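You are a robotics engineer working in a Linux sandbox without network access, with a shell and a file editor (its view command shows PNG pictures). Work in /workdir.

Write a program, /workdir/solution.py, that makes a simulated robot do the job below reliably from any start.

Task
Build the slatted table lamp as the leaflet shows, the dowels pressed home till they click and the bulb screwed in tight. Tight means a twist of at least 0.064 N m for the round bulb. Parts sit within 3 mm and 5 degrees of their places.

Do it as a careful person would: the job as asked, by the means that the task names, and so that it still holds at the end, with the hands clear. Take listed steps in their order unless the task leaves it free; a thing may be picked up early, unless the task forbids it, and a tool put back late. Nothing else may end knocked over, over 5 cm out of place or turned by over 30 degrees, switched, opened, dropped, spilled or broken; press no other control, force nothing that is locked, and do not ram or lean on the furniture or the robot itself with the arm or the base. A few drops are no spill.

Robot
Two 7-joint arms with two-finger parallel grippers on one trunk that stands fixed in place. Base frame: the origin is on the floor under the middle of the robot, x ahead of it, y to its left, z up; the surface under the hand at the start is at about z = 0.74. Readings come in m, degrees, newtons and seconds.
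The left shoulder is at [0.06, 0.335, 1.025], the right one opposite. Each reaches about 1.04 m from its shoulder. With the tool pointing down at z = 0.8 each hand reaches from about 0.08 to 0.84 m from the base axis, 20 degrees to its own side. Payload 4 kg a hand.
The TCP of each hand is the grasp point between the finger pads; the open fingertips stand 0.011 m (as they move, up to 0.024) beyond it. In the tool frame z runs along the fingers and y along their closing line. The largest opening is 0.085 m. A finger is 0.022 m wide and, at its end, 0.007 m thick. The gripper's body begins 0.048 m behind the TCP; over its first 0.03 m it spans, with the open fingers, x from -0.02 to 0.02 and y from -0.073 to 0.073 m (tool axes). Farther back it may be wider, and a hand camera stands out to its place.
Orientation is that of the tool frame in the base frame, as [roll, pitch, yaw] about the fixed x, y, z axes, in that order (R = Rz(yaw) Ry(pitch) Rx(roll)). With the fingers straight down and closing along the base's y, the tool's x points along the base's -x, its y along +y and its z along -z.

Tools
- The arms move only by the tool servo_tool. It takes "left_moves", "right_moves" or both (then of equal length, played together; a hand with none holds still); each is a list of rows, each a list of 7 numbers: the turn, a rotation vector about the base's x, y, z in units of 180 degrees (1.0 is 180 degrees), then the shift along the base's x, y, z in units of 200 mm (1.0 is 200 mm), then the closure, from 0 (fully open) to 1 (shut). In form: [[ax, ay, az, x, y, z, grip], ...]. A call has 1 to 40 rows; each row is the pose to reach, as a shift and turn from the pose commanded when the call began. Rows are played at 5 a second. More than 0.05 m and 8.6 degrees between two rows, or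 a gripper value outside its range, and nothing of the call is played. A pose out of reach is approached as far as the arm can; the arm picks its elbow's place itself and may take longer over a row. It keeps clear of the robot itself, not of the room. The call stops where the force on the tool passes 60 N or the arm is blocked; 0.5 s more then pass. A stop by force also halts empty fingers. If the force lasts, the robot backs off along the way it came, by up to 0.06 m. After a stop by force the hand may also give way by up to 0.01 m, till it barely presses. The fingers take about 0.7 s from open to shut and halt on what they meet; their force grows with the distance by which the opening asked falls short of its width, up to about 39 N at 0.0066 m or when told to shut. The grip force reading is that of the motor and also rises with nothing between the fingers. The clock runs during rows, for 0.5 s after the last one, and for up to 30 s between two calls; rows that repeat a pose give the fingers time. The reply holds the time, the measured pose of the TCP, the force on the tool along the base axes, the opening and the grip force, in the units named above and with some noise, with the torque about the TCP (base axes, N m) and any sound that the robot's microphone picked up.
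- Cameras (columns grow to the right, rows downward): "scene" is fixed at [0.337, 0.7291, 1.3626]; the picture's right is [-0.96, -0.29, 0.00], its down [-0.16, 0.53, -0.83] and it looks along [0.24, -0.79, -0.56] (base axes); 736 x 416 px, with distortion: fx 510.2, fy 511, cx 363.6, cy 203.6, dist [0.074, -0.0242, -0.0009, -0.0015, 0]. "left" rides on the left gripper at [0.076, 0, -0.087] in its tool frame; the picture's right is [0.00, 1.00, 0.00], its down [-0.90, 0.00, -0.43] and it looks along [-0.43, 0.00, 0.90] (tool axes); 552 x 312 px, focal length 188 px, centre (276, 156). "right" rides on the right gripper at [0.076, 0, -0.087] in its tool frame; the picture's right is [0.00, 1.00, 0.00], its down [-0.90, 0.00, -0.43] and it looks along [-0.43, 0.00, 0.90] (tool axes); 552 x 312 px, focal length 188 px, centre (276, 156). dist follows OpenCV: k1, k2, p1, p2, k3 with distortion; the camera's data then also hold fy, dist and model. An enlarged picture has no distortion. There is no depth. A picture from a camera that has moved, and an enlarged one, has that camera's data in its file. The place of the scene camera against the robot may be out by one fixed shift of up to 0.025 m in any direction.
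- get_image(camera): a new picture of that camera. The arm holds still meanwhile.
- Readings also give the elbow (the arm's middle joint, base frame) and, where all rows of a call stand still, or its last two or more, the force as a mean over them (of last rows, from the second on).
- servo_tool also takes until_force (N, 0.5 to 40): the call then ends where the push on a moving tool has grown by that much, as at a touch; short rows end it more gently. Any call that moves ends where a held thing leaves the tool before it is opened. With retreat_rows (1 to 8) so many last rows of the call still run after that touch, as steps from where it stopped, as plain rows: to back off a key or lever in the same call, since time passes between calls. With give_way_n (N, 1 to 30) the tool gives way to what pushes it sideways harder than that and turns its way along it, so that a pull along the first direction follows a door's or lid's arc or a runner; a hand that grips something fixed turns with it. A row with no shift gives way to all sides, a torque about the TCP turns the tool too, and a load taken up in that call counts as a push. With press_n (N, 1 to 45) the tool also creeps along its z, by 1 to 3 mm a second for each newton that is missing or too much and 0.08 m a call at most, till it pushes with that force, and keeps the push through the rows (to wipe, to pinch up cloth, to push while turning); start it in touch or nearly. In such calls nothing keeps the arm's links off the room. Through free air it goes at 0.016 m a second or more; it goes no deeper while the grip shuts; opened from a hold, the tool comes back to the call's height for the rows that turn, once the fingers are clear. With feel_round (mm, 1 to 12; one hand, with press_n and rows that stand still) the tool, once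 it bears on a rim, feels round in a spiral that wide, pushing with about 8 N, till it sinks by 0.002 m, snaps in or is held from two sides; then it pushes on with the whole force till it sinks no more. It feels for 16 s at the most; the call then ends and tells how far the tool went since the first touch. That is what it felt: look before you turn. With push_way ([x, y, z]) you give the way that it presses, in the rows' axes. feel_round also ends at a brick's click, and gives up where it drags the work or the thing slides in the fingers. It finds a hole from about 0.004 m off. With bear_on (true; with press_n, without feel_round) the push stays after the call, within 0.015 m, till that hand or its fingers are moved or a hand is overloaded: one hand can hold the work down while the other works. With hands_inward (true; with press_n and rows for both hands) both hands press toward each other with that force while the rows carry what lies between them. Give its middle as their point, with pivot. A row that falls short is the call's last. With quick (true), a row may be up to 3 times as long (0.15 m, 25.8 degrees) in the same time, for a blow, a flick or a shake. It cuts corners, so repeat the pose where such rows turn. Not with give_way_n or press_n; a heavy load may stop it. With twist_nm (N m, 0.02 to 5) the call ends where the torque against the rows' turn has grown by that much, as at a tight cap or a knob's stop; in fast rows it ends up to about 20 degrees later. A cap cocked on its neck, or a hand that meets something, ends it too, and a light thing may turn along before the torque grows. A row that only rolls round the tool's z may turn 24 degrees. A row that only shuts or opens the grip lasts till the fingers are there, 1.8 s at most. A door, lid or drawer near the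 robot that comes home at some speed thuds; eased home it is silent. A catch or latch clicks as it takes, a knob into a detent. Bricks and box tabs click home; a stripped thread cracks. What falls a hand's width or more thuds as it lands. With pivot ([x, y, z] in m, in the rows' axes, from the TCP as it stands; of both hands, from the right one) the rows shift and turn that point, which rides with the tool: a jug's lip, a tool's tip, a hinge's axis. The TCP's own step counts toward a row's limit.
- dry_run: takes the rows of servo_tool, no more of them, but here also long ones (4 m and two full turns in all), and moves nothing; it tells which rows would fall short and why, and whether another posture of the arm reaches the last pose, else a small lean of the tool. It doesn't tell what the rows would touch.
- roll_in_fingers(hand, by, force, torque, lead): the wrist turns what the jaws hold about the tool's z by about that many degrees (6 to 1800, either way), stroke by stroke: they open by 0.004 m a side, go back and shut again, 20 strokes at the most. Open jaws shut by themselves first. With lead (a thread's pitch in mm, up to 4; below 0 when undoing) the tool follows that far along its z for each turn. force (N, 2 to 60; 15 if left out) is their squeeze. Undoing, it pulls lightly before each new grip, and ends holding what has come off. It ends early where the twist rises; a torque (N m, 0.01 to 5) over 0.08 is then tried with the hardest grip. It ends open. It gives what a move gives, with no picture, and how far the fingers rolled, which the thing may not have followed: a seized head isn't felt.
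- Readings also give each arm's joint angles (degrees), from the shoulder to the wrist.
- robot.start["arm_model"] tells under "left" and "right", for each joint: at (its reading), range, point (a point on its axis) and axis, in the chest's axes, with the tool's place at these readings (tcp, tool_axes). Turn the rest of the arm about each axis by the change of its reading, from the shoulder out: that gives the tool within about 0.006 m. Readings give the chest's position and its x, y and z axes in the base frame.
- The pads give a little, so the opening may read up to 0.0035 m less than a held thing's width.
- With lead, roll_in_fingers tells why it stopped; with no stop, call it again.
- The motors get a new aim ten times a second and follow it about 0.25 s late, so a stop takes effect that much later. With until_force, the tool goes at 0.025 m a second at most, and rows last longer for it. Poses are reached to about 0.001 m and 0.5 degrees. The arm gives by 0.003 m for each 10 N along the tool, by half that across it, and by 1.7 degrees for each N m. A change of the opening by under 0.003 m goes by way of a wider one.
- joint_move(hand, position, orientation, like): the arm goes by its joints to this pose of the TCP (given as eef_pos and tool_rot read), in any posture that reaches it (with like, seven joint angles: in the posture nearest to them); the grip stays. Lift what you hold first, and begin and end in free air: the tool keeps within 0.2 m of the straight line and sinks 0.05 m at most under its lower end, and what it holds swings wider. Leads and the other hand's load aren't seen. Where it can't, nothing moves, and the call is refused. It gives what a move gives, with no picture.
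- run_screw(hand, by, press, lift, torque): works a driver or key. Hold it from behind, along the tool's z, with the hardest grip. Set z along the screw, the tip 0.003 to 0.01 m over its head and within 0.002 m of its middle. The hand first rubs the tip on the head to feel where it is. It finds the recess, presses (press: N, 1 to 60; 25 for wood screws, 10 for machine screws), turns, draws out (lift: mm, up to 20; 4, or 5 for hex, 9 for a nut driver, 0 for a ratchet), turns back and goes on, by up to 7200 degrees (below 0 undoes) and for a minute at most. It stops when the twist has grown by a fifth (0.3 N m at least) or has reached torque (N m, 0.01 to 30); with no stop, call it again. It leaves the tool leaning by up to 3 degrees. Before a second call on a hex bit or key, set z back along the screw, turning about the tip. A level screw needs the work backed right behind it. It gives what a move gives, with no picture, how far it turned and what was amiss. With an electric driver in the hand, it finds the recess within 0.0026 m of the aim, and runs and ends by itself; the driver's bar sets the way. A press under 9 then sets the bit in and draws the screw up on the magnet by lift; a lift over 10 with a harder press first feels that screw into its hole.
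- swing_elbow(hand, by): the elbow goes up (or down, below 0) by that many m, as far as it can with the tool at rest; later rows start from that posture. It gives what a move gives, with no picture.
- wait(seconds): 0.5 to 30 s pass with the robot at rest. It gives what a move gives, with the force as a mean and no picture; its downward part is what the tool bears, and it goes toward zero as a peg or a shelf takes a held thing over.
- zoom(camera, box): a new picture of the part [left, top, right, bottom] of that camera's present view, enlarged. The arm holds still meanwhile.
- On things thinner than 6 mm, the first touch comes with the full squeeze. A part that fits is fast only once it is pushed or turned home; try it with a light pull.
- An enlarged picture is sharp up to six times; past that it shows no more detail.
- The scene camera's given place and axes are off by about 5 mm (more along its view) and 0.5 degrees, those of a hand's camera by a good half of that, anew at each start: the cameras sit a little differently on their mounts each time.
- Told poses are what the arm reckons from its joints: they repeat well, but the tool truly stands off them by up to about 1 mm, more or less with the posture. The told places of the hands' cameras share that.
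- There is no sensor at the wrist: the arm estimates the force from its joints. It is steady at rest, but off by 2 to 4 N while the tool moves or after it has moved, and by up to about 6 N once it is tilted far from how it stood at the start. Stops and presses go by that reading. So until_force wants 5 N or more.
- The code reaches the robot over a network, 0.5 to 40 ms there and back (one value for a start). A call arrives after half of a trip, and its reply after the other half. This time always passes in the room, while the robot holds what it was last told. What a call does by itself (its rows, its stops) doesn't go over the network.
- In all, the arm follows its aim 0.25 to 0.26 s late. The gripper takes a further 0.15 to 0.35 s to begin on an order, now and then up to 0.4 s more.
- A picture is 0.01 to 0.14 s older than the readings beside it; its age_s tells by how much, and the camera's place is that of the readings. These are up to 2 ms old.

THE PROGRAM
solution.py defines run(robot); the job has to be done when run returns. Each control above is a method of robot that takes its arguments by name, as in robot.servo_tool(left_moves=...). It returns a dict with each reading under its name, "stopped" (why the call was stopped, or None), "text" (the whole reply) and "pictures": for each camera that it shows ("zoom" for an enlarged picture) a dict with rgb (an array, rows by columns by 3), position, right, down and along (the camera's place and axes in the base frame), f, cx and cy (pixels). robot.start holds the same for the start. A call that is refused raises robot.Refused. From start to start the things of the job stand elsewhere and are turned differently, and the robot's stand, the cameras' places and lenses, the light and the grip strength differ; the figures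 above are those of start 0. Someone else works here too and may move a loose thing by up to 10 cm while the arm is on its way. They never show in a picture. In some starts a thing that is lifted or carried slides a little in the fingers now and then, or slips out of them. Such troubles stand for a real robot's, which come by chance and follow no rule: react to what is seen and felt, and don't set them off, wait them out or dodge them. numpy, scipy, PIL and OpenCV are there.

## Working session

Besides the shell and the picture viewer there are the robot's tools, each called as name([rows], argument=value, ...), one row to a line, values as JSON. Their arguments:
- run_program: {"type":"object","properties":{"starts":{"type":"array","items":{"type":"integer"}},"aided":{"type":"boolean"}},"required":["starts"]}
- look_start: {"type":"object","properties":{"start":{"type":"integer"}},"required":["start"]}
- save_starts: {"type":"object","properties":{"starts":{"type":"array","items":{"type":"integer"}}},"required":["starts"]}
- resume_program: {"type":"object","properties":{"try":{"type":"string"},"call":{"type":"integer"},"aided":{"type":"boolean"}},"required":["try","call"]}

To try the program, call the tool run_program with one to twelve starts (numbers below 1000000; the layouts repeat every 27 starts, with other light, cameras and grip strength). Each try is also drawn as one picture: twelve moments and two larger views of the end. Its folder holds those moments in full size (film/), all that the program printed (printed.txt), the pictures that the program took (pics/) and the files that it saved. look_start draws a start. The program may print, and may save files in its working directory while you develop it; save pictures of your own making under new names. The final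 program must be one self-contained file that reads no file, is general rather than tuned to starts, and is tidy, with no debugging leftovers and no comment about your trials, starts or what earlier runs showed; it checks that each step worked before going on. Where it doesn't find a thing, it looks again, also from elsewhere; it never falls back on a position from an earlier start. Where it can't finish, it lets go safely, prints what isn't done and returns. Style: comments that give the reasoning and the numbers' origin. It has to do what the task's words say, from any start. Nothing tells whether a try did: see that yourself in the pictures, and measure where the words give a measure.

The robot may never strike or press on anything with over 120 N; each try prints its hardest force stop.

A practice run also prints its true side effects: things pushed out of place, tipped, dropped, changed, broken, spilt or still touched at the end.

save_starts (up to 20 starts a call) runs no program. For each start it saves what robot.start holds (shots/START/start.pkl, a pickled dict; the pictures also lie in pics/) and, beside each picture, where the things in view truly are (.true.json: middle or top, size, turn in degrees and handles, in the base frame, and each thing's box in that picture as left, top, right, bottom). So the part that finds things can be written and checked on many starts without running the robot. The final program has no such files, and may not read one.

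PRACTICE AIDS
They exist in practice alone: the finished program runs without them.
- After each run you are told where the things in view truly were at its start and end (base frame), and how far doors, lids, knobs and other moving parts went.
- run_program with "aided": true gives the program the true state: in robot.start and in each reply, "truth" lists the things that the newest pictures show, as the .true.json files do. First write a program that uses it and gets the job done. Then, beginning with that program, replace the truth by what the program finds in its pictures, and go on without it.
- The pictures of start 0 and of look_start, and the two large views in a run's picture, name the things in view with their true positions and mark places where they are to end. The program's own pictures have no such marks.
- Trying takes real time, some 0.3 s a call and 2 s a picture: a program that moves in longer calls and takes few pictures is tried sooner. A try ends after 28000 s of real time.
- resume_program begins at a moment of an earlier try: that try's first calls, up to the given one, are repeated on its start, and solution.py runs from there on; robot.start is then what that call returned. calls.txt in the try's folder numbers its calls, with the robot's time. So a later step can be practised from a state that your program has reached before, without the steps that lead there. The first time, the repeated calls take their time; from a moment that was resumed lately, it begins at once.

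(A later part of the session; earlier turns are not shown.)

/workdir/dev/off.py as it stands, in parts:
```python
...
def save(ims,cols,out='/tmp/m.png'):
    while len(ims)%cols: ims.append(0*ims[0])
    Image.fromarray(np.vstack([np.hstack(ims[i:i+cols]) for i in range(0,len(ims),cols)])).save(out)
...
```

```bash
cd /workdir && ls runs | tr '\n' ' '; echo; ls shots | tr '\n' ' '
```

```text
002_start0 003_start0 004_start13 005_start13 006_start13 007_start27 007_start28 007_start29 007_start30 007_start31 007_start32 007_start33 007_start34 007_start35 007_start36 007_start37 007_start38 008_start7 009_start0 010_start0 010_start1 010_start10 010_start6 011_start0 011_start1 011_start10 011_start11 011_start2 011_start3 011_start4 011_start5 011_start6 011_start7 011_start8 011_start9 012_start12 012_start13 012_start3 012_start5 012_start54 012_start55 012_start56 012_start58 012_start60 012_start61 012_start62 012_start64 013_start3 013_start5 013_start54 013_start55 013_start56 013_start60 013_start61 013_start62 013_start63 013_start65 013_start66 013_start67 014_start67 014_start81 014_start82 014_start83 014_start84 014_start85 014_start86 014_start87 014_start88 014_start89 014_start90 014_start91 015_start108 015_start109 015_start110 015_start111 015_start112 015_start113 015_start114 015_start115 015_start116 015_start117 015_start118 015_start119 016_start135 016_start136 016_start137 016_start138 016_start139 016_start140 016_start141 016_start142 016_start143 016_start144 016_start145 016_start146 017_start147 017_start148 017_start162 017_start163 017_start164 017_start165 017_start166 017_start167 017_start168 017_start169 017_start170 017_start171 018_start148 018_start165 018_start168 018_start170 018_start171 018_start172 018_start173 018_start174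 018_start175 018_start189 018_start190 018_start191 019_start138 019_start175 019_start191 019_start192 019_start193 019_start194 019_start195 019_start196 019_start197 019_start198 019_start199 019_start200 020_start194 020_start201 020_start202 020_start216 020_start217 020_start218 020_start219 020_start220 020_start221 020_start222 020_start223 020_start224 021_start14 021_start15 021_start16 021_start17 021_start18 021_start19 021_start20 021_start21 021_start22 021_start23 021_start24 021_start25 023_start16 023_start23 
0 1 10 11 12 13 14 15 16 17 18 19 2 20 21 22 23 24 25 3 4 5 6 7 8 9 
```

run_program(starts=[26,320,313,297,298,299,300,301,302,303,304,305])

```text
start 26: the program ran to its end; ended at 1008 s after 476 calls; force stops 0; side effects: none; picture: runs/024_start26/film.png
truly, at the start (base frame, m): lamp base middle [0.705, -0.13, 0.768], turned -14.0 degrees; tube shade middle [0.498, 0.087, 0.792], turned 149.0 degrees; long slat middle [0.436, 0.223, 0.751], turned 23.0 degrees; long slat middle [0.405, -0.113, 0.751], turned 36.0 degrees; short slat middle [0.527, -0.176, 0.751], turned -76.0 degrees; short slat middle [0.438, -0.321, 0.751], turned -88.0 degrees; long slat middle [0.609, 0.131, 0.751], turned -70.0 degrees; long slat middle [0.678, 0.275, 0.751], turned -178.0 degrees; short slat middle [0.497, -0.452, 0.751], turned -16.0 degrees; short slat middle [0.634, -0.563, 0.751], turned 115.0 degrees; lamp frame middle [0.729, -0.326, 0.749], turned 87.0 degrees; beech dowel middle [0.77, 0.23, 0.811], turned 180.0 degrees; beech dowel middle [0.77, 0.19, 0.811], turned 180.0 degrees; beech dowel middle [0.77, 0.15, 0.811], turned 180.0 degrees; beech dowel middle [0.77, 0.11, 0.811], turned 180.0 degrees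; round bulb middle [0.675, 0.007, 0.776], turned 105.0 degrees
truly, at the end (base frame, m): lamp base middle [0.4, 0.001, 0.768], turned -32.0 degrees; tube shade middle [0.4, 0.001, 0.818], turned 133.0 degrees; long slat middle [0.376, -0.038, 0.777], turned -32.0 degrees; long slat middle [0.376, -0.038, 0.821], turned 148.0 degrees; short slat middle [0.345, 0.035, 0.799], turned -122.0 degrees; short slat middle [0.457, -0.034, 0.799], turned -122.0 degrees; long slat middle [0.425, 0.04, 0.777], turned -32.0 degrees; long slat middle [0.425, 0.04, 0.821], turned 148.0 degrees; short slat middle [0.344, 0.036, 0.843], turned 58.0 degrees; lamp frame middle [0.401, 0.0, 0.863], turned 148.0 degrees; beech dowel middle [0.481, 0.005, 0.815], turned 133.0 degrees; beech dowel middle [0.432, -0.073, 0.815], turned 133.0 degrees; beech dowel middle [0.369, 0.075, 0.815], turned 133.0 degrees; beech dowel middle [0.32, -0.003, 0.815], turned 118.0 degrees; round bulb middle [0.4, 0.001, 0.811], turned -89.0 degrees; regulator bonnet middle [0.63, 0.435, 0.777], turned 180.0 degrees
The lamp is built.

start 320: the program ran to its end; ended at 1175 s after 542 calls; force stops 0; side effects: none; picture: runs/024_start320/film.png
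truly, at the start (base frame, m): lamp base middle [0.394, -0.184, 0.768], turned 162.0 degrees; tube shade middle [0.505, 0.121, 0.792], turned 86.0 degrees; long slat middle [0.333, 0.316, 0.751], turned -114.0 degrees; long slat middle [0.517, 0.325, 0.751], turned 53.0 degrees; short slat middle [0.573, -0.057, 0.751], turned -50.0 degrees; short slat middle [0.782, -0.113, 0.751], turned 79.0 degrees; long slat middle [0.645, 0.093, 0.751], turned 146.0 degrees; long slat middle [0.652, 0.249, 0.751], turned -92.0 degrees; short slat middle [0.711, -0.103, 0.751], turned -96.0 degrees; short slat middle [0.426, -0.367, 0.751], turned 179.0 degrees; lamp frame middle [0.761, -0.36, 0.749], turned -160.0 degrees; beech dowel middle [0.77, 0.38, 0.811], turned 180.0 degrees; beech dowel middle [0.77, 0.34, 0.811], turned 180.0 degrees; beech dowel middle [0.77, 0.3, 0.811], turned 180.0 degrees; beech dowel middle [0.77, 0.26, 0.811], turned 180.0 degrees; round bulb middle [0.495, 0.204, 0.776], turned 153.0 degrees
truly, at the end (base frame, m): lamp base middle [0.4, -0.1, 0.768], turned 150.0 degrees; tube shade middle [0.4, -0.1, 0.818], turned 48.0 degrees; long slat middle [0.423, -0.06, 0.777], turned 150.0 degrees; long slat middle [0.423, -0.06, 0.821], turned -30.0 degrees; short slat middle [0.343, -0.067, 0.799], turned -120.0 degrees; short slat middle [0.342, -0.067, 0.843], turned 60.0 degrees; long slat middle [0.377, -0.14, 0.777], turned 150.0 degrees; long slat middle [0.377, -0.139, 0.821], turned -30.0 degrees; short slat middle [0.456, -0.132, 0.843], turned -120.0 degrees; short slat middle [0.457, -0.133, 0.799], turned -120.0 degrees; lamp frame middle [0.399, -0.099, 0.863], turned -30.0 degrees; beech dowel middle [0.48, -0.093, 0.815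], turned 119.0 degrees; beech dowel middle [0.433, -0.173, 0.815], turned 104.0 degrees; beech dowel middle [0.366, -0.027, 0.815], turned 134.0 degrees; beech dowel middle [0.319, -0.106, 0.815], turned 118.0 degrees; round bulb middle [0.4, -0.1, 0.811], turned -69.0 degrees
Trying again: the tube shade is not where it was.
Trying again: the short slat slipped out of the fingers.
Trying again: the short slat slipped out of the fingers.
The lamp is built.

start 313: the program ran to its end; ended at 1001 s after 450 calls; force stops 0; side effects: none; picture: runs/024_start313/film.png
truly, at the start (base frame, m): lamp base middle [0.428, -0.125, 0.768], turned 46.0 degrees; tube shade middle [0.565, 0.054, 0.792], turned 97.0 degrees; long slat middle [0.438, 0.174, 0.751], turned -63.0 degrees; long slat middle [0.575, 0.195, 0.751], turned -106.0 degrees; short slat middle [0.629, -0.117, 0.751], turned 1.0 degrees; short slat middle [0.459, -0.326, 0.751], turned 174.0 degrees; long slat middle [0.665, 0.075, 0.751], turned 92.0 degrees; long slat middle [0.659, 0.291, 0.751], turned 88.0 degrees; short slat middle [0.599, -0.245, 0.751], turned -106.0 degrees; short slat middle [0.638, -0.472, 0.751], turned -33.0 degrees; lamp frame middle [0.801, -0.377, 0.749], turned 176.0 degrees; beech dowel middle [0.77, 0.33, 0.811], turned 180.0 degrees; beech dowel middle [0.77, 0.29, 0.811], turned 180.0 degrees; beech dowel middle [0.77, 0.25, 0.811], turned 180.0 degrees; beech dowel middle [0.77, 0.21, 0.811], turned 180.0 degrees; round bulb middle [0.743, 0.428, 0.776], turned -166.0 degrees
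truly, at the end (base frame, m): lamp base middle [0.428, -0.125, 0.768], turned 46.0 degrees; tube shade middle [0.428, -0.124, 0.818], turned 83.0 degrees; long slat middle [0.461, -0.156, 0.777], turned -134.0 degrees; long slat middle [0.461, -0.156, 0.821], turned -134.0 degrees; short slat middle [0.382, -0.171, 0.843], turned 136.0 degrees; short slat middle [0.382, -0.172, 0.799], turned -44.0 degrees; long slat middle [0.395, -0.093, 0.777], turned 46.0 degrees; long slat middle [0.394, -0.093, 0.821], turned 46.0 degrees; short slat middle [0.473, -0.077, 0.799], turned -44.0 degrees; lamp frame middle [0.427, -0.124, 0.863], turned -134.0 degrees; beech dowel middle [0.44, -0.045, 0.815], turned 135.0 degrees; beech dowel middle [0.507, -0.109, 0.815], turned 135.0 degrees; beech dowel middle [0.349, -0.14, 0.815], turned 121.0 degrees; beech dowel middle [0.415, -0.204, 0.815], turned 121.0 degrees; round bulb middle [0.428, -0.125, 0.811], turned -42.0 degrees; regulator bonnet middle [0.63, 0.535, 0.777], turned 180.0 degrees
The lamp is built.

start 297: the program ran to its end; ended at 1001 s after 471 calls; force stops 0; side effects: none; picture: runs/024_start297/film.png
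truly, at the start (base frame, m): lamp base middle [0.7, -0.104, 0.768], turned 177.0 degrees; tube shade middle [0.639, 0.061, 0.792], turned 121.0 degrees; long slat middle [0.372, 0.142, 0.751], turned -164.0 degrees; long slat middle [0.561, 0.246, 0.751], turned -60.0 degrees; short slat middle [0.348, -0.256, 0.751], turned 94.0 degrees; short slat middle [0.549, -0.208, 0.751], turned -91.0 degrees; long slat middle [0.405, -0.028, 0.751], turned -40.0 degrees; long slat middle [0.683, 0.197, 0.751], turned 103.0 degrees; short slat middle [0.473, -0.238, 0.751], turned 114.0 degrees; short slat middle [0.42, -0.38, 0.751], turned 166.0 degrees; lamp frame middle [0.721, -0.312, 0.749], turned 91.0 degrees; beech dowel middle [0.77, 0.33, 0.811], turned 180.0 degrees; beech dowel middle [0.77, 0.29, 0.811], turned 180.0 degrees; beech dowel middle [0.77, 0.25, 0.811], turned 180.0 degrees; beech dowel middle [0.77, 0.21, 0.811], turned 180.0 degrees; round bulb middle [0.731, 0.05, 0.776], turned -82.0 degrees
truly, at the end (base frame, m): lamp base middle [0.48, -0.001, 0.768], turned -180.0 degrees; tube shade middle [0.481, -0.001, 0.818], turned 106.0 degrees; long slat middle [0.481, -0.047, 0.777], turned -180.0 degrees; long slat middle [0.48, 0.045, 0.777], turned 0.0 degrees; short slat middle [0.415, -0.001, 0.843], turned 90.0 degrees; short slat middle [0.414, -0.001, 0.799], turned -90.0 degrees; long slat middle [0.48, 0.045, 0.821], turned 0.0 degrees; long slat middle [0.48, -0.047, 0.821], turned -180.0 degrees; short slat middle [0.546, -0.001, 0.799], turned 90.0 degrees; short slat middle [0.546, -0.001, 0.843], turned -90.0 degrees; lamp frame middle [0.48, -0.001, 0.863], turned -180.0 degrees; beech dowel middle [0.546, 0.045, 0.815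], turned 150.0 degrees; beech dowel middle [0.546, -0.047, 0.815], turned 135.0 degrees; beech dowel middle [0.414, 0.045, 0.815], turned 135.0 degrees; beech dowel middle [0.414, -0.047, 0.815], turned 135.0 degrees; round bulb middle [0.48, -0.001, 0.811], turned 71.0 degrees
The lamp is built.

start 298: the program ran to its end; ended at 1000 s after 475 calls; force stops 0; side effects: none; picture: runs/024_start298/film.png
truly, at the start (base frame, m): lamp base middle [0.573, -0.073, 0.768], turned -6.0 degrees; tube shade middle [0.766, -0.158, 0.792], turned -164.0 degrees; long slat middle [0.577, 0.037, 0.751], turned -3.0 degrees; long slat middle [0.585, 0.177, 0.751], turned -93.0 degrees; short slat middle [0.362, -0.222, 0.751], turned 93.0 degrees; short slat middle [0.515, -0.355, 0.751], turned -30.0 degrees; long slat middle [0.67, 0.179, 0.751], turned -90.0 degrees; long slat middle [0.332, 0.117, 0.751], turned -123.0 degrees; short slat middle [0.536, -0.534, 0.751], turned 28.0 degrees; short slat middle [0.498, -0.204, 0.751], turned -6.0 degrees; lamp frame middle [0.733, -0.451, 0.749], turned -97.0 degrees; beech dowel middle [0.77, 0.23, 0.811], turned 180.0 degrees; beech dowel middle [0.77, 0.19, 0.811], turned 180.0 degrees; beech dowel middle [0.77, 0.15, 0.811], turned 180.0 degrees; beech dowel middle [0.77, 0.11, 0.811], turned 180.0 degrees; round bulb middle [0.741, 0.284, 0.776], turned 172.0 degrees
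truly, at the end (base frame, m): lamp base middle [0.5, -0.02, 0.768], turned 0.0 degrees; tube shade middle [0.5, -0.02, 0.818], turned -134.0 degrees; long slat middle [0.501, 0.026, 0.821], turned 0.0 degrees; long slat middle [0.5, -0.066, 0.777], turned 180.0 degrees; short slat middle [0.566, -0.021, 0.799], turned 90.0 degrees; short slat middle [0.434, -0.02, 0.843], turned 89.0 degrees; long slat middle [0.5, -0.066, 0.821], turned 0.0 degrees; long slat middle [0.501, 0.025, 0.777], turned 0.0 degrees; short slat middle [0.566, -0.021, 0.843], turned 89.0 degrees; short slat middle [0.434, -0.02, 0.799], turned 90.0 degrees; lamp frame middle [0.5, -0.021, 0.863], turned -1.0 degrees; beech dowel middle [0.567, 0.025, 0.815], turned 149.0 degrees; beech dowel middle [0.566, -0.067, 0.815], turned 134.0 degrees; beech dowel middle [0.435, 0.026, 0.815], turned 134.0 degrees; round bulb middle [0.5, -0.02, 0.811], turned -36.0 degrees; regulator bonnet middle [0.63, 0.435, 0.777], turned 180.0 degrees
Trying again: the tube shade is not where it was.
The lamp is built.

start 299: the program ran to its end; ended at 922 s after 439 calls; force stops 0; side effects: none; picture: runs/024_start299/film.png
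truly, at the start (base frame, m): lamp base middle [0.45, 0.009, 0.768], turned 79.0 degrees; tube shade middle [0.556, 0.2, 0.792], turned 75.0 degrees; long slat middle [0.405, 0.378, 0.751], turned 98.0 degrees; long slat middle [0.532, 0.37, 0.751], turned -105.0 degrees; short slat middle [0.555, -0.161, 0.751], turned -5.0 degrees; short slat middle [0.626, -0.008, 0.751], turned 2.0 degrees; long slat middle [0.618, 0.298, 0.751], turned -91.0 degrees; long slat middle [0.687, 0.362, 0.751], turned -83.0 degrees; short slat middle [0.397, -0.186, 0.751], turned 67.0 degrees; short slat middle [0.726, -0.363, 0.751], turned -80.0 degrees; lamp frame middle [0.742, -0.159, 0.749], turned -97.0 degrees; beech dowel middle [0.77, 0.43, 0.811], turned 180.0 degrees; beech dowel middle [0.77, 0.39, 0.811], turned 180.0 degrees; beech dowel middle [0.77, 0.35, 0.811], turned 180.0 degrees; beech dowel middle [0.77, 0.31, 0.811], turned 180.0 degrees; round bulb middle [0.68, 0.062, 0.776], turned 29.0 degrees
truly, at the end (base frame, m): lamp base middle [0.451, 0.009, 0.768], turned 79.0 degrees; tube shade middle [0.45, 0.008, 0.818], turned 49.0 degrees; long slat middle [0.496, 0.0, 0.821], turned 79.0 degrees; long slat middle [0.406, 0.018, 0.777], turned -101.0 degrees; short slat middle [0.438, -0.056, 0.799], turned -11.0 degrees; long slat middle [0.496, 0.0, 0.777], turned -101.0 degrees; long slat middle [0.405, 0.018, 0.821], turned -101.0 degrees; short slat middle [0.438, -0.055, 0.843], turned -11.0 degrees; lamp frame middle [0.452, 0.01, 0.863], turned -101.0 degrees; beech dowel middle [0.418, 0.083, 0.815], turned 123.0 degrees; beech dowel middle [0.509, 0.065, 0.815], turned 124.0 degrees; round bulb middle [0.451, 0.009, 0.811], turned -158.0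 degrees; regulator knob middle [0.63, 0.55, 0.752], turned 180.0 degrees; regulator bonnet middle [0.63, 0.635, 0.777], turned 180.0 degrees; quick coupler middle [0.725, 0.615, 0.778], turned 180.0 degrees
Trying again: the long slat is not where it was.
The lamp is built.

start 300: the program ran to its end; ended at 1063 s after 481 calls; force stops 0; side effects: none; picture: runs/024_start300/film.png
truly, at the start (base frame, m): lamp base middle [0.6, 0.05, 0.768], turned -90.0 degrees; tube shade middle [0.398, 0.027, 0.792], turned 18.0 degrees; long slat middle [0.395, 0.167, 0.751], turned 79.0 degrees; long slat middle [0.491, 0.363, 0.751], turned 22.0 degrees; short slat middle [0.744, 0.093, 0.751], turned -160.0 degrees; short slat middle [0.48, -0.142, 0.751], turned 167.0 degrees; long slat middle [0.608, 0.261, 0.751], turned -86.0 degrees; long slat middle [0.708, 0.335, 0.751], turned 92.0 degrees; short slat middle [0.526, -0.246, 0.751], turned -7.0 degrees; short slat middle [0.647, -0.381, 0.751], turned -91.0 degrees; lamp frame middle [0.7, -0.135, 0.749], turned 1.0 degrees; beech dowel middle [0.77, 0.43, 0.811], turned 180.0 degrees; beech dowel middle [0.77, 0.39, 0.811], turned 180.0 degrees; beech dowel middle [0.77, 0.35, 0.811], turned 180.0 degrees; beech dowel middle [0.77, 0.31, 0.811], turned 180.0 degrees; round bulb middle [0.478, 0.047, 0.776], turned -121.0 degrees
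truly, at the end (base frame, m): lamp base middle [0.54, 0.041, 0.768], turned 180.0 degrees; tube shade middle [0.54, 0.04, 0.818], turned 32.0 degrees; long slat middle [0.54, 0.087, 0.777], turned 180.0 degrees; long slat middle [0.54, 0.087, 0.821], turned 0.0 degrees; short slat middle [0.474, 0.041, 0.799], turned 90.0 degrees; short slat middle [0.606, 0.041, 0.799], turned -90.0 degrees; long slat middle [0.54, -0.005, 0.777], turned 0.0 degrees; long slat middle [0.54, -0.005, 0.821], turned 0.0 degrees; short slat middle [0.606, 0.041, 0.843], turned 90.0 degrees; short slat middle [0.474, 0.041, 0.843], turned -90.0 degrees; lamp frame middle [0.54, 0.04, 0.863], turned 0.0 degrees; beech dowel middle [0.606, -0.005, 0.815], turned 135.0 degrees; beech dowel middle [0.606, 0.087, 0.815], turned 149.0 degrees; round bulb middle [0.54, 0.041, 0.811], turned 77.0 degrees; regulator knob middle [0.63, 0.55, 0.752], turned 180.0 degrees
The lamp is built.

start 301: the program ran to its end; ended at 1093 s after 509 calls; force stops 0; side effects: none; picture: runs/024_start301/film.png
truly, at the start (base frame, m): lamp base middle [0.621, -0.061, 0.768], turned -79.0 degrees; tube shade middle [0.431, -0.074, 0.792], turned -152.0 degrees; long slat middle [0.654, 0.103, 0.751], turned -2.0 degrees; long slat middle [0.412, 0.092, 0.751], turned 66.0 degrees; short slat middle [0.791, 0.021, 0.751], turned -96.0 degrees; short slat middle [0.768, -0.156, 0.751], turned 54.0 degrees; long slat middle [0.633, 0.22, 0.751], turned 98.0 degrees; long slat middle [0.695, 0.301, 0.751], turned -87.0 degrees; short slat middle [0.334, -0.221, 0.751], turned -118.0 degrees; short slat middle [0.552, -0.32, 0.751], turned 80.0 degrees; lamp frame middle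 [0.818, -0.387, 0.749], turned 162.0 degrees; beech dowel middle [0.77, 0.33, 0.811], turned 180.0 degrees; beech dowel middle [0.77, 0.29, 0.811], turned 180.0 degrees; beech dowel middle [0.77, 0.25, 0.811], turned 180.0 degrees; beech dowel middle [0.77, 0.21, 0.811], turned 180.0 degrees; round bulb middle [0.512, 0.28, 0.776], turned 44.0 degrees
truly, at the end (base frame, m): lamp base middle [0.56, -0.02, 0.768], turned -75.0 degrees; tube shade middle [0.559, -0.02, 0.818], turned -168.0 degrees; long slat middle [0.604, -0.008, 0.821], turned -75.0 degrees; long slat middle [0.515, -0.032, 0.777], turned 105.0 degrees; short slat middle [0.576, -0.083, 0.843], turned 15.0 degrees; short slat middle [0.543, 0.044, 0.799], turned 15.0 degrees; long slat middle [0.604, -0.008, 0.777], turned 105.0 degrees; long slat middle [0.515, -0.032, 0.821], turned -75.0 degrees; short slat middle [0.543, 0.045, 0.843], turned -165.0 degrees; short slat middle [0.576, -0.084, 0.799], turned 15.0 degrees; lamp frame middle [0.56, -0.019, 0.863], turned 105.0 degrees; beech dowel middle [0.621, -0.072, 0.815], turned 149.0 degrees; beech dowel middle [0.532, -0.095, 0.815], turned 134.0 degrees; beech dowel middle [0.587, 0.056, 0.815], turned 149.0 degrees; beech dowel middle [0.498, 0.033, 0.815], turned 135.0 degrees; round bulb middle [0.56, -0.02, 0.811], turned -163.0 degrees
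The lamp is built.

start 302: the program ran to its end; ended at 1119 s after 518 calls; force stops 0; side effects: none; picture: runs/024_start302/film.png
truly, at the start (base frame, m): lamp base middle [0.648, -0.108, 0.768], turned 48.0 degrees; tube shade middle [0.43, 0.046, 0.792], turned -66.0 degrees; long slat middle [0.692, 0.106, 0.751], turned -55.0 degrees; long slat middle [0.531, 0.271, 0.751], turned -97.0 degrees; short slat middle [0.444, -0.135, 0.751], turned -110.0 degrees; short slat middle [0.504, -0.275, 0.751], turned 91.0 degrees; long slat middle [0.333, 0.165, 0.751], turned -109.0 degrees; long slat middle [0.831, 0.309, 0.751], turned 107.0 degrees; short slat middle [0.423, -0.463, 0.751], turned 101.0 degrees; short slat middle [0.601, -0.407, 0.751], turned 85.0 degrees; lamp frame middle [0.765, -0.45, 0.749], turned 175.0 degrees; beech dowel middle [0.77, 0.28, 0.811], turned 180.0 degrees; beech dowel middle [0.77, 0.24, 0.811], turned 180.0 degrees; beech dowel middle [0.77, 0.2, 0.811], turned 180.0 degrees; beech dowel middle [0.77, 0.16, 0.811], turned 180.0 degrees; round bulb middle [0.604, 0.246, 0.776], turned 14.0 degrees
truly, at the end (base frame, m): lamp base middle [0.54, -0.02, 0.768], turned 45.0 degrees; tube shade middle [0.54, -0.02, 0.818], turned -67.0 degrees; long slat middle [0.572, -0.053, 0.777], turned -135.0 degrees; long slat middle [0.572, -0.053, 0.821], turned -135.0 degrees; short slat middle [0.586, 0.026, 0.799], turned -45.0 degrees; short slat middle [0.493, -0.067, 0.799], turned 135.0 degrees; long slat middle [0.508, 0.013, 0.777], turned -135.0 degrees; long slat middle [0.507, 0.012, 0.821], turned -135.0 degrees; short slat middle [0.587, 0.026, 0.843], turned -45.0 degrees; short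 slat middle [0.493, -0.067, 0.843], turned 135.0 degrees; lamp frame middle [0.541, -0.021, 0.863], turned -135.0 degrees; beech dowel middle [0.554, 0.059, 0.815], turned 149.0 degrees; beech dowel middle [0.619, -0.006, 0.815], turned 151.0 degrees; beech dowel middle [0.461, -0.034, 0.815], turned 134.0 degrees; beech dowel middle [0.526, -0.099, 0.815], turned 135.0 degrees; round bulb middle [0.54, -0.02, 0.811], turned 169.0 degrees
Trying again: the short slat is not where it was.
The lamp is built.

start 303: the program ran to its end; ended at 1086 s after 509 calls; force stops 0; side effects: none; picture: runs/024_start303/film.png
truly, at the start (base frame, m): lamp base middle [0.6, -0.1, 0.768], turned -90.0 degrees; tube shade middle [0.734, -0.09, 0.792], turned 124.0 degrees; long slat middle [0.476, 0.195, 0.751], turned -60.0 degrees; long slat middle [0.695, 0.099, 0.751], turned 88.0 degrees; short slat middle [0.401, -0.181, 0.751], turned 154.0 degrees; short slat middle [0.695, -0.345, 0.751], turned -7.0 degrees; long slat middle [0.422, -0.044, 0.751], turned -74.0 degrees; long slat middle [0.66, 0.281, 0.751], turned -103.0 degrees; short slat middle [0.415, -0.307, 0.751], turned -108.0 degrees; short slat middle [0.605, -0.526, 0.751], turned 152.0 degrees; lamp frame middle [0.873, -0.419, 0.749], turned -52.0 degrees; beech dowel middle [0.77, 0.28, 0.811], turned 180.0 degrees; beech dowel middle [0.77, 0.24, 0.811], turned 180.0 degrees; beech dowel middle [0.77, 0.2, 0.811], turned 180.0 degrees; beech dowel middle [0.77, 0.16, 0.811], turned 180.0 degrees; round bulb middle [0.594, 0.079, 0.776], turned -141.0 degrees
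truly, at the end (base frame, m): lamp base middle [0.48, -0.019, 0.768], turned -90.0 degrees; tube shade middle [0.48, -0.019, 0.818], turned 155.0 degrees; long slat middle [0.434, -0.02, 0.777], turned -90.0 degrees; long slat middle [0.526, -0.02, 0.777], turned 90.0 degrees; short slat middle [0.48, 0.047, 0.799], turned -180.0 degrees; short slat middle [0.481, 0.047, 0.843], turned 0.0 degrees; long slat middle [0.526, -0.019, 0.821], turned -90.0 degrees; long slat middle [0.434, -0.02, 0.821], turned -90.0 degrees; short slat middle [0.48, -0.086, 0.799], turned -180.0 degrees; short slat middle [0.481, -0.085, 0.843], turned -180.0 degrees; lamp frame middle [0.481, -0.019, 0.863], turned -90.0 degrees; beech dowel middle [0.527, -0.085, 0.815], turned 135.0 degrees; beech dowel middle [0.435, -0.085, 0.815], turned 136.0 degrees; beech dowel middle [0.526, 0.047, 0.815], turned 150.0 degrees; beech dowel middle [0.434, 0.047, 0.815], turned 133.0 degrees; round bulb middle [0.48, -0.019, 0.811], turned 30.0 degrees
Trying again: the fingers missed the long slat.
Trying again: something has been moved.
The lamp is built.

start 304: the program ran to its end; ended at 1159 s after 542 calls; force stops 0; side effects: none; picture: runs/024_start304/film.png
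truly, at the start (base frame, m): lamp base middle [0.526, -0.106, 0.768], turned 26.0 degrees; tube shade middle [0.587, 0.06, 0.792], turned 87.0 degrees; long slat middle [0.455, 0.081, 0.751], turned 132.0 degrees; long slat middle [0.559, 0.237, 0.751], turned -85.0 degrees; short slat middle [0.646, -0.309, 0.751], turned -78.0 degrees; short slat middle [0.586, -0.461, 0.751], turned -96.0 degrees; long slat middle [0.665, 0.24, 0.751], turned -88.0 degrees; long slat middle [0.726, -0.043, 0.751], turned -105.0 degrees; short slat middle [0.744, -0.206, 0.751], turned 89.0 degrees; short slat middle [0.436, -0.475, 0.751], turned -153.0 degrees; lamp frame middle [0.765, -0.431, 0.749], turned -90.0 degrees; beech dowel middle [0.77, 0.28, 0.811], turned 180.0 degrees; beech dowel middle [0.77, 0.24, 0.811], turned 180.0 degrees; beech dowel middle [0.77, 0.2, 0.811], turned 180.0 degrees; beech dowel middle [0.77, 0.16, 0.811], turned 180.0 degrees; round bulb middle [0.692, 0.091, 0.776], turned -68.0 degrees
truly, at the end (base frame, m): lamp base middle [0.402, -0.1, 0.768], turned 30.0 degrees; tube shade middle [0.401, -0.101, 0.818], turned 87.0 degrees; long slat middle [0.425, -0.14, 0.777], turned 30.0 degrees; long slat middle [0.425, -0.14, 0.821], turned -150.0 degrees; short slat middle [0.345, -0.133, 0.799], turned -60.0 degrees; long slat middle [0.379, -0.061, 0.821], turned -150.0 degrees; long slat middle [0.379, -0.061, 0.777], turned -150.0 degrees; short slat middle [0.459, -0.068, 0.799], turned 120.0 degrees; short slat middle [0.345, -0.133, 0.843], turned -60.0 degrees; lamp frame middle [0.402, -0.101, 0.863], turned 30.0 degrees; beech dowel middle [0.436, -0.028, 0.815], turned 134.0 degrees; beech dowel middle [0.482, -0.108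, 0.815], turned 134.0 degrees; beech dowel middle [0.322, -0.094, 0.815], turned 120.0 degrees; beech dowel middle [0.368, -0.173, 0.815], turned 120.0 degrees; round bulb middle [0.402, -0.1, 0.811], turned 87.0 degrees; regulator bonnet middle [0.63, 0.485, 0.777], turned 180.0 degrees
The lamp is built.

start 305: the program ran to its end; ended at 986 s after 462 calls; force stops 0; side effects: none; picture: runs/024_start305/film.png
truly, at the start (base frame, m): lamp base middle [0.623, -0.073, 0.768], turned 86.0 degrees; tube shade middle [0.419, 0.016, 0.792], turned -31.0 degrees; long slat middle [0.775, 0.358, 0.751], turned -178.0 degrees; long slat middle [0.62, 0.224, 0.751], turned -87.0 degrees; short slat middle [0.525, -0.239, 0.751], turned 161.0 degrees; short slat middle [0.434, -0.06, 0.751], turned 6.0 degrees; long slat middle [0.446, 0.11, 0.751], turned -172.0 degrees; long slat middle [0.709, 0.204, 0.751], turned -75.0 degrees; short slat middle [0.405, -0.35, 0.751], turned -175.0 degrees; short slat middle [0.552, -0.51, 0.751], turned 64.0 degrees; lamp frame middle [0.783, -0.451, 0.749], turned 10.0 degrees; beech dowel middle [0.77, 0.28, 0.811], turned 180.0 degrees; beech dowel middle [0.77, 0.24, 0.811], turned 180.0 degrees; beech dowel middle [0.77, 0.2, 0.811], turned 180.0 degrees; beech dowel middle [0.77, 0.16, 0.811], turned 180.0 degrees; round bulb middle [0.768, -0.201, 0.776], turned -143.0 degrees
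truly, at the end (base frame, m): lamp base middle [0.56, -0.021, 0.768], turned 105.0 degrees; tube shade middle [0.56, -0.02, 0.818], turned -46.0 degrees; long slat middle [0.516, -0.032, 0.821], turned 105.0 degrees; long slat middle [0.516, -0.032, 0.777], turned -75.0 degrees; short slat middle [0.577, -0.084, 0.799], turned -165.0 degrees; short slat middle [0.577, -0.084, 0.843], turned 15.0 degrees; long slat middle [0.605, -0.009, 0.777], turned -75.0 degrees; long slat middle [0.605, -0.009, 0.821], turned 105.0 degrees; short slat middle [0.544, 0.043, 0.799], turned -165.0 degrees; short slat middle [0.544, 0.043, 0.843], turned 15.0 degrees; lamp frame middle [0.561, -0.02, 0.863], turned 104.0 degrees; beech dowel middle [0.532, -0.096, 0.815], turned 134.0 degrees; beech dowel middle [0.621, -0.073, 0.815], turned 149.0 degrees; round bulb middle [0.56, -0.021, 0.811], turned 71.0 degrees; regulator bonnet middle [0.63, 0.485, 0.777], turned 180.0 degrees; regulator knob middle [0.63, 0.4, 0.752], turned 180.0 degrees
The lamp is built.
```

```bash
cd /workdir && ls runs/024_start299 runs/024_start299/film; head -c 1500 runs/024_start299/calls.txt; echo; grep -n "roll_in" runs/024_start299/calls.txt | cut -c1-400; grep -ci "snap\|click" runs/024_start*/calls.txt
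```

```text
runs/024_start299:
calls.txt
film
film.png
pics
printed.txt
solution.py

runs/024_start299/film:
00_0s.png
01_30s.png
02_59s.png
03_101s.png
04_150s.png
05_190s.png
06_241s.png
07_300s.png
08_440s.png
09_610s.png
10_761s.png
11_922s.png
1 8.6 s servo_tool
2 16.9 s servo_tool
3 18.0 s servo_tool
4 20.5 s servo_tool
5 20.5 s get_image
6 23.4 s servo_tool
7 23.4 s get_image
8 27.0 s servo_tool
9 27.0 s get_image
10 29.9 s servo_tool
11 29.9 s get_image
12 34.2 s servo_tool
13 34.2 s zoom
14 39.7 s servo_tool
15 39.7 s zoom
16 45.0 s servo_tool
17 45.0 s zoom
18 50.5 s servo_tool
19 50.5 s zoom
20 59.4 s servo_tool
21 60.5 s servo_tool
22 64.2 s servo_tool
23 64.2 s get_image
24 67.1 s servo_tool
25 67.1 s get_image
26 70.7 s servo_tool
27 70.7 s get_image
28 73.6 s servo_tool
29 73.6 s get_image
30 85.0 s servo_tool
31 85.0 s zoom
32 90.6 s servo_tool
33 90.6 s zoom
34 95.9 s servo_tool
35 95.9 s zoom
36 101.4 s servo_tool
37 101.4 s zoom
38 120.0 s servo_tool
39 124.1 s servo_tool
40 124.1 s get_image
41 126.1 s servo_tool
42 126.1 s zoom
43 129.2 s servo_tool
44 129.2 s zoom
45 132.2 s servo_tool
46 133.7 s servo_tool
47 135.2 s servo_tool
48 137.3 s servo_tool
49 139.2 s servo_tool
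50 143.3 s servo_tool
51 143.3 s zoom
52 149.6 s servo_tool
53 149.6 s zoom
54 151.0 s servo_tool
55 152.1 s servo_tool
56 154.6 s servo_tool
57 157.3 s servo_tool
58 158.4 s servo_tool
59 160.1 s servo_tool
60 161.6 s servo_tool
61 162.9 s servo_tool
62 164.4 s servo_tool
63 164.4 s zoom
64 169.3 s servo_tool
65 169.3 s get_image
66 170.8 s servo_tool
67 170.8 s zoom
68 173.8 s servo_tool
69 173.8 s zoom
70 176.9 s servo_tool
71 178.0 s servo_tool
72 179.6 s servo_tool
73 181.1 s servo_tool
74 183.2 s servo_tool
75 185.1 s servo_
164:164 416.7 s roll_in_fingers
runs/024_start26/calls.txt:0
runs/024_start297/calls.txt:0
runs/024_start298/calls.txt:0
runs/024_start299/calls.txt:0
runs/024_start300/calls.txt:0
runs/024_start301/calls.txt:0
runs/024_start302/calls.txt:0
runs/024_start303/calls.txt:0
runs/024_start304/calls.txt:0
runs/024_start305/calls.txt:0
runs/024_start313/calls.txt:0
runs/024_start320/calls.txt:0
```

View /workdir/runs/024_start299/film.png

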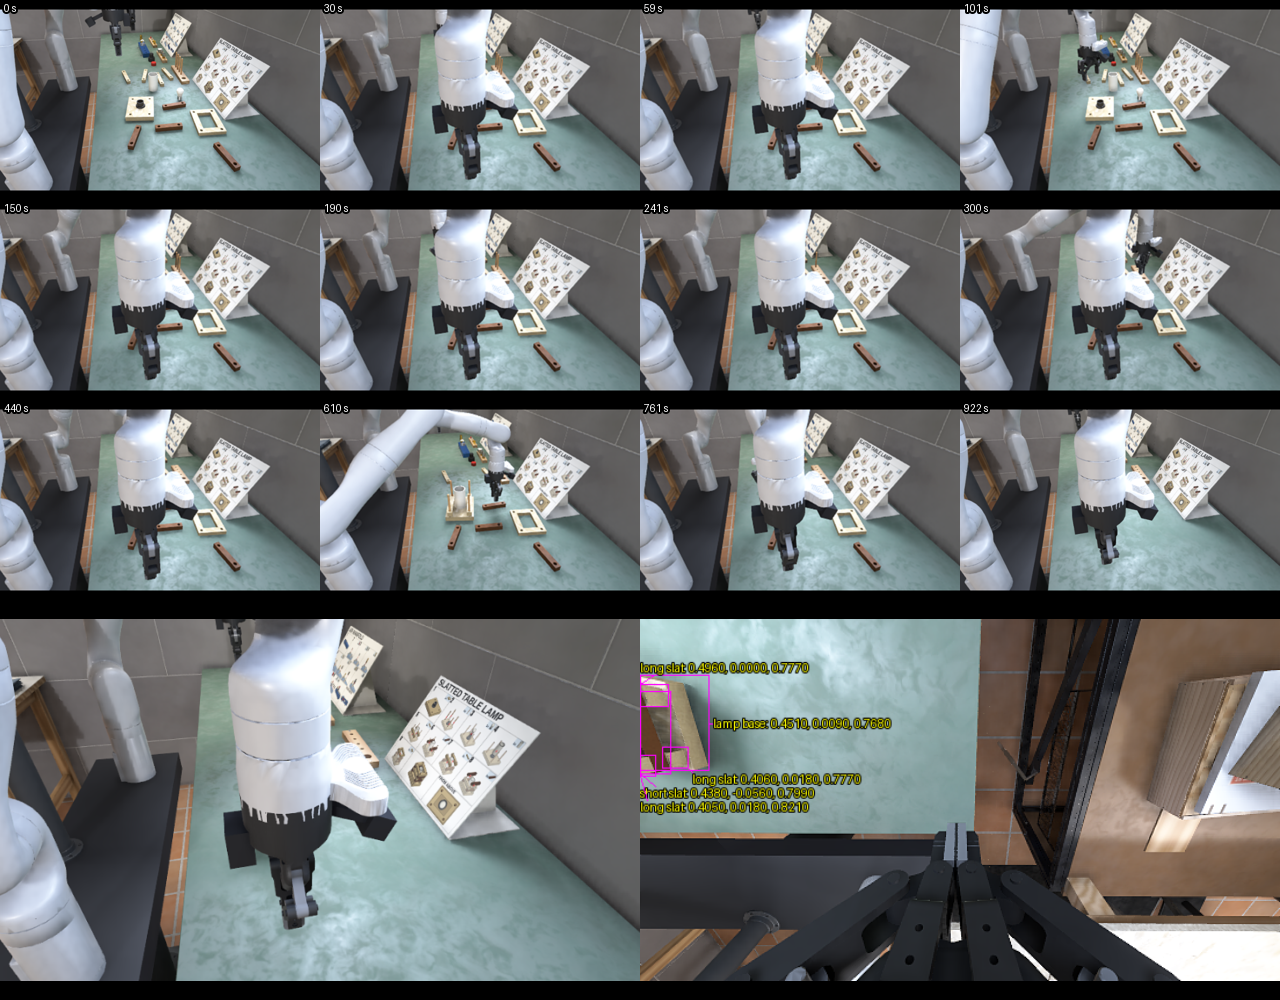

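```bash
cd /workdir && ls runs/024_start299/pics | tail -12; ls runs/024_start299/pics | wc -l; python3 - <<'EOF'
import glob, os
from PIL import Image, ImageDraw
starts=[26,320,313,297,298,299,300,301,302,303,304,305]
W,H=552,312
M=Image.new('RGB',(3*W,4*H))
for i,s in enumerate(starts):
    fs=sorted(glob.glob(f'runs/024_start{s}/pics/*.png')+glob.glob(f'runs/024_start{s}/pics/*.jpg'))
    im=Image.open(fs[-1]).convert('RGB').resize((W,H))
    ImageDraw.Draw(im).text((4,4),f'{s} {os.path.basename(fs[-1])}',fill=(255,0,0))
    M.paste(im,((i%3)*W,(i//3)*H))
M.save('/tmp/m.png')
EOF
```

```text
449_right.json
449_right.png
451_zoom.json
451_zoom.png
453_zoom.json
453_zoom.png
460_zoom.json
460_zoom.png
462_zoom.json
462_zoom.png
471_zoom.json
471_zoom.png
226
```

View /tmp/m.png

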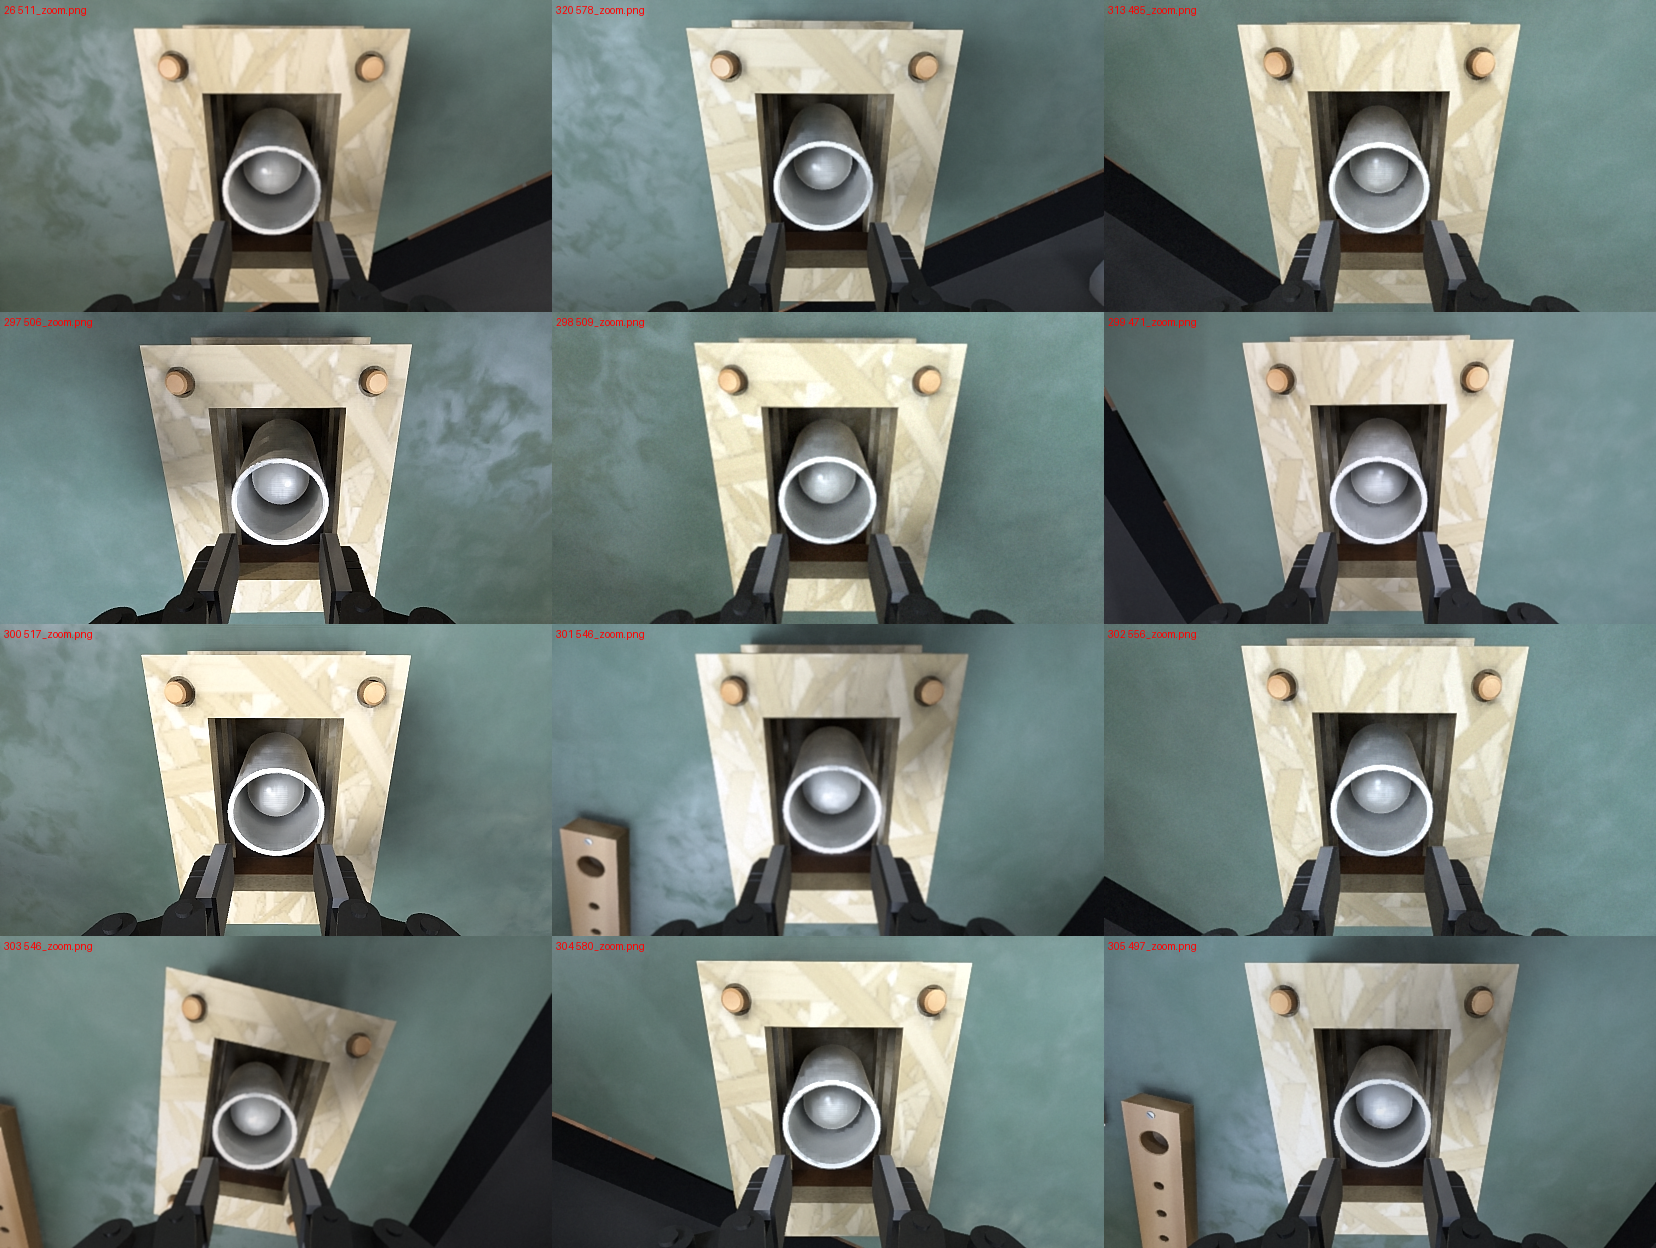

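```bash
cd /workdir && python3 - <<'EOF'
import glob, os
from PIL import Image, ImageDraw
starts=[26,320,313,297,298,299,300,301,302,303,304,305]
W,H=552,312
M=Image.new('RGB',(3*W,4*H))
for i,s in enumerate(starts):
    fs=sorted(glob.glob(f'runs/024_start{s}/pics/*.png'))
    wide=[k for k,f in enumerate(fs) if 'zoom' not in f]
    f=fs[wide[-1]-1]
    im=Image.open(f).convert('RGB').resize((W,H))
    ImageDraw.Draw(im).text((4,4),f'{s} {os.path.basename(f)}',fill=(255,0,0))
    M.paste(im,((i%3)*W,(i//3)*H))
M.save('/tmp/m.png')
EOF
for s in 26 320 313 297 298 299 300 301 302 303 304 305; do echo "== $s: rolls $(grep -c roll_in runs/024_start$s/calls.txt)"; cat runs/024_start$s/printed.txt | cut -c1-200; cmp runs/024_start$s/solution.py solution.py; done
```

```text
== 26: rolls 1
The lamp is built.
== 320: rolls 1
Trying again: the tube shade is not where it was.
Trying again: the short slat slipped out of the fingers.
Trying again: the short slat slipped out of the fingers.
The lamp is built.
== 313: rolls 2
The lamp is built.
== 297: rolls 1
The lamp is built.
== 298: rolls 1
Trying again: the tube shade is not where it was.
The lamp is built.
== 299: rolls 1
Trying again: the long slat is not where it was.
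The lamp is built.
== 300: rolls 1
The lamp is built.
== 301: rolls 2
The lamp is built.
== 302: rolls 2
Trying again: the short slat is not where it was.
The lamp is built.
== 303: rolls 1
Trying again: the fingers missed the long slat.
Trying again: something has been moved.
The lamp is built.
== 304: rolls 1
The lamp is built.
== 305: rolls 1
The lamp is built.
```

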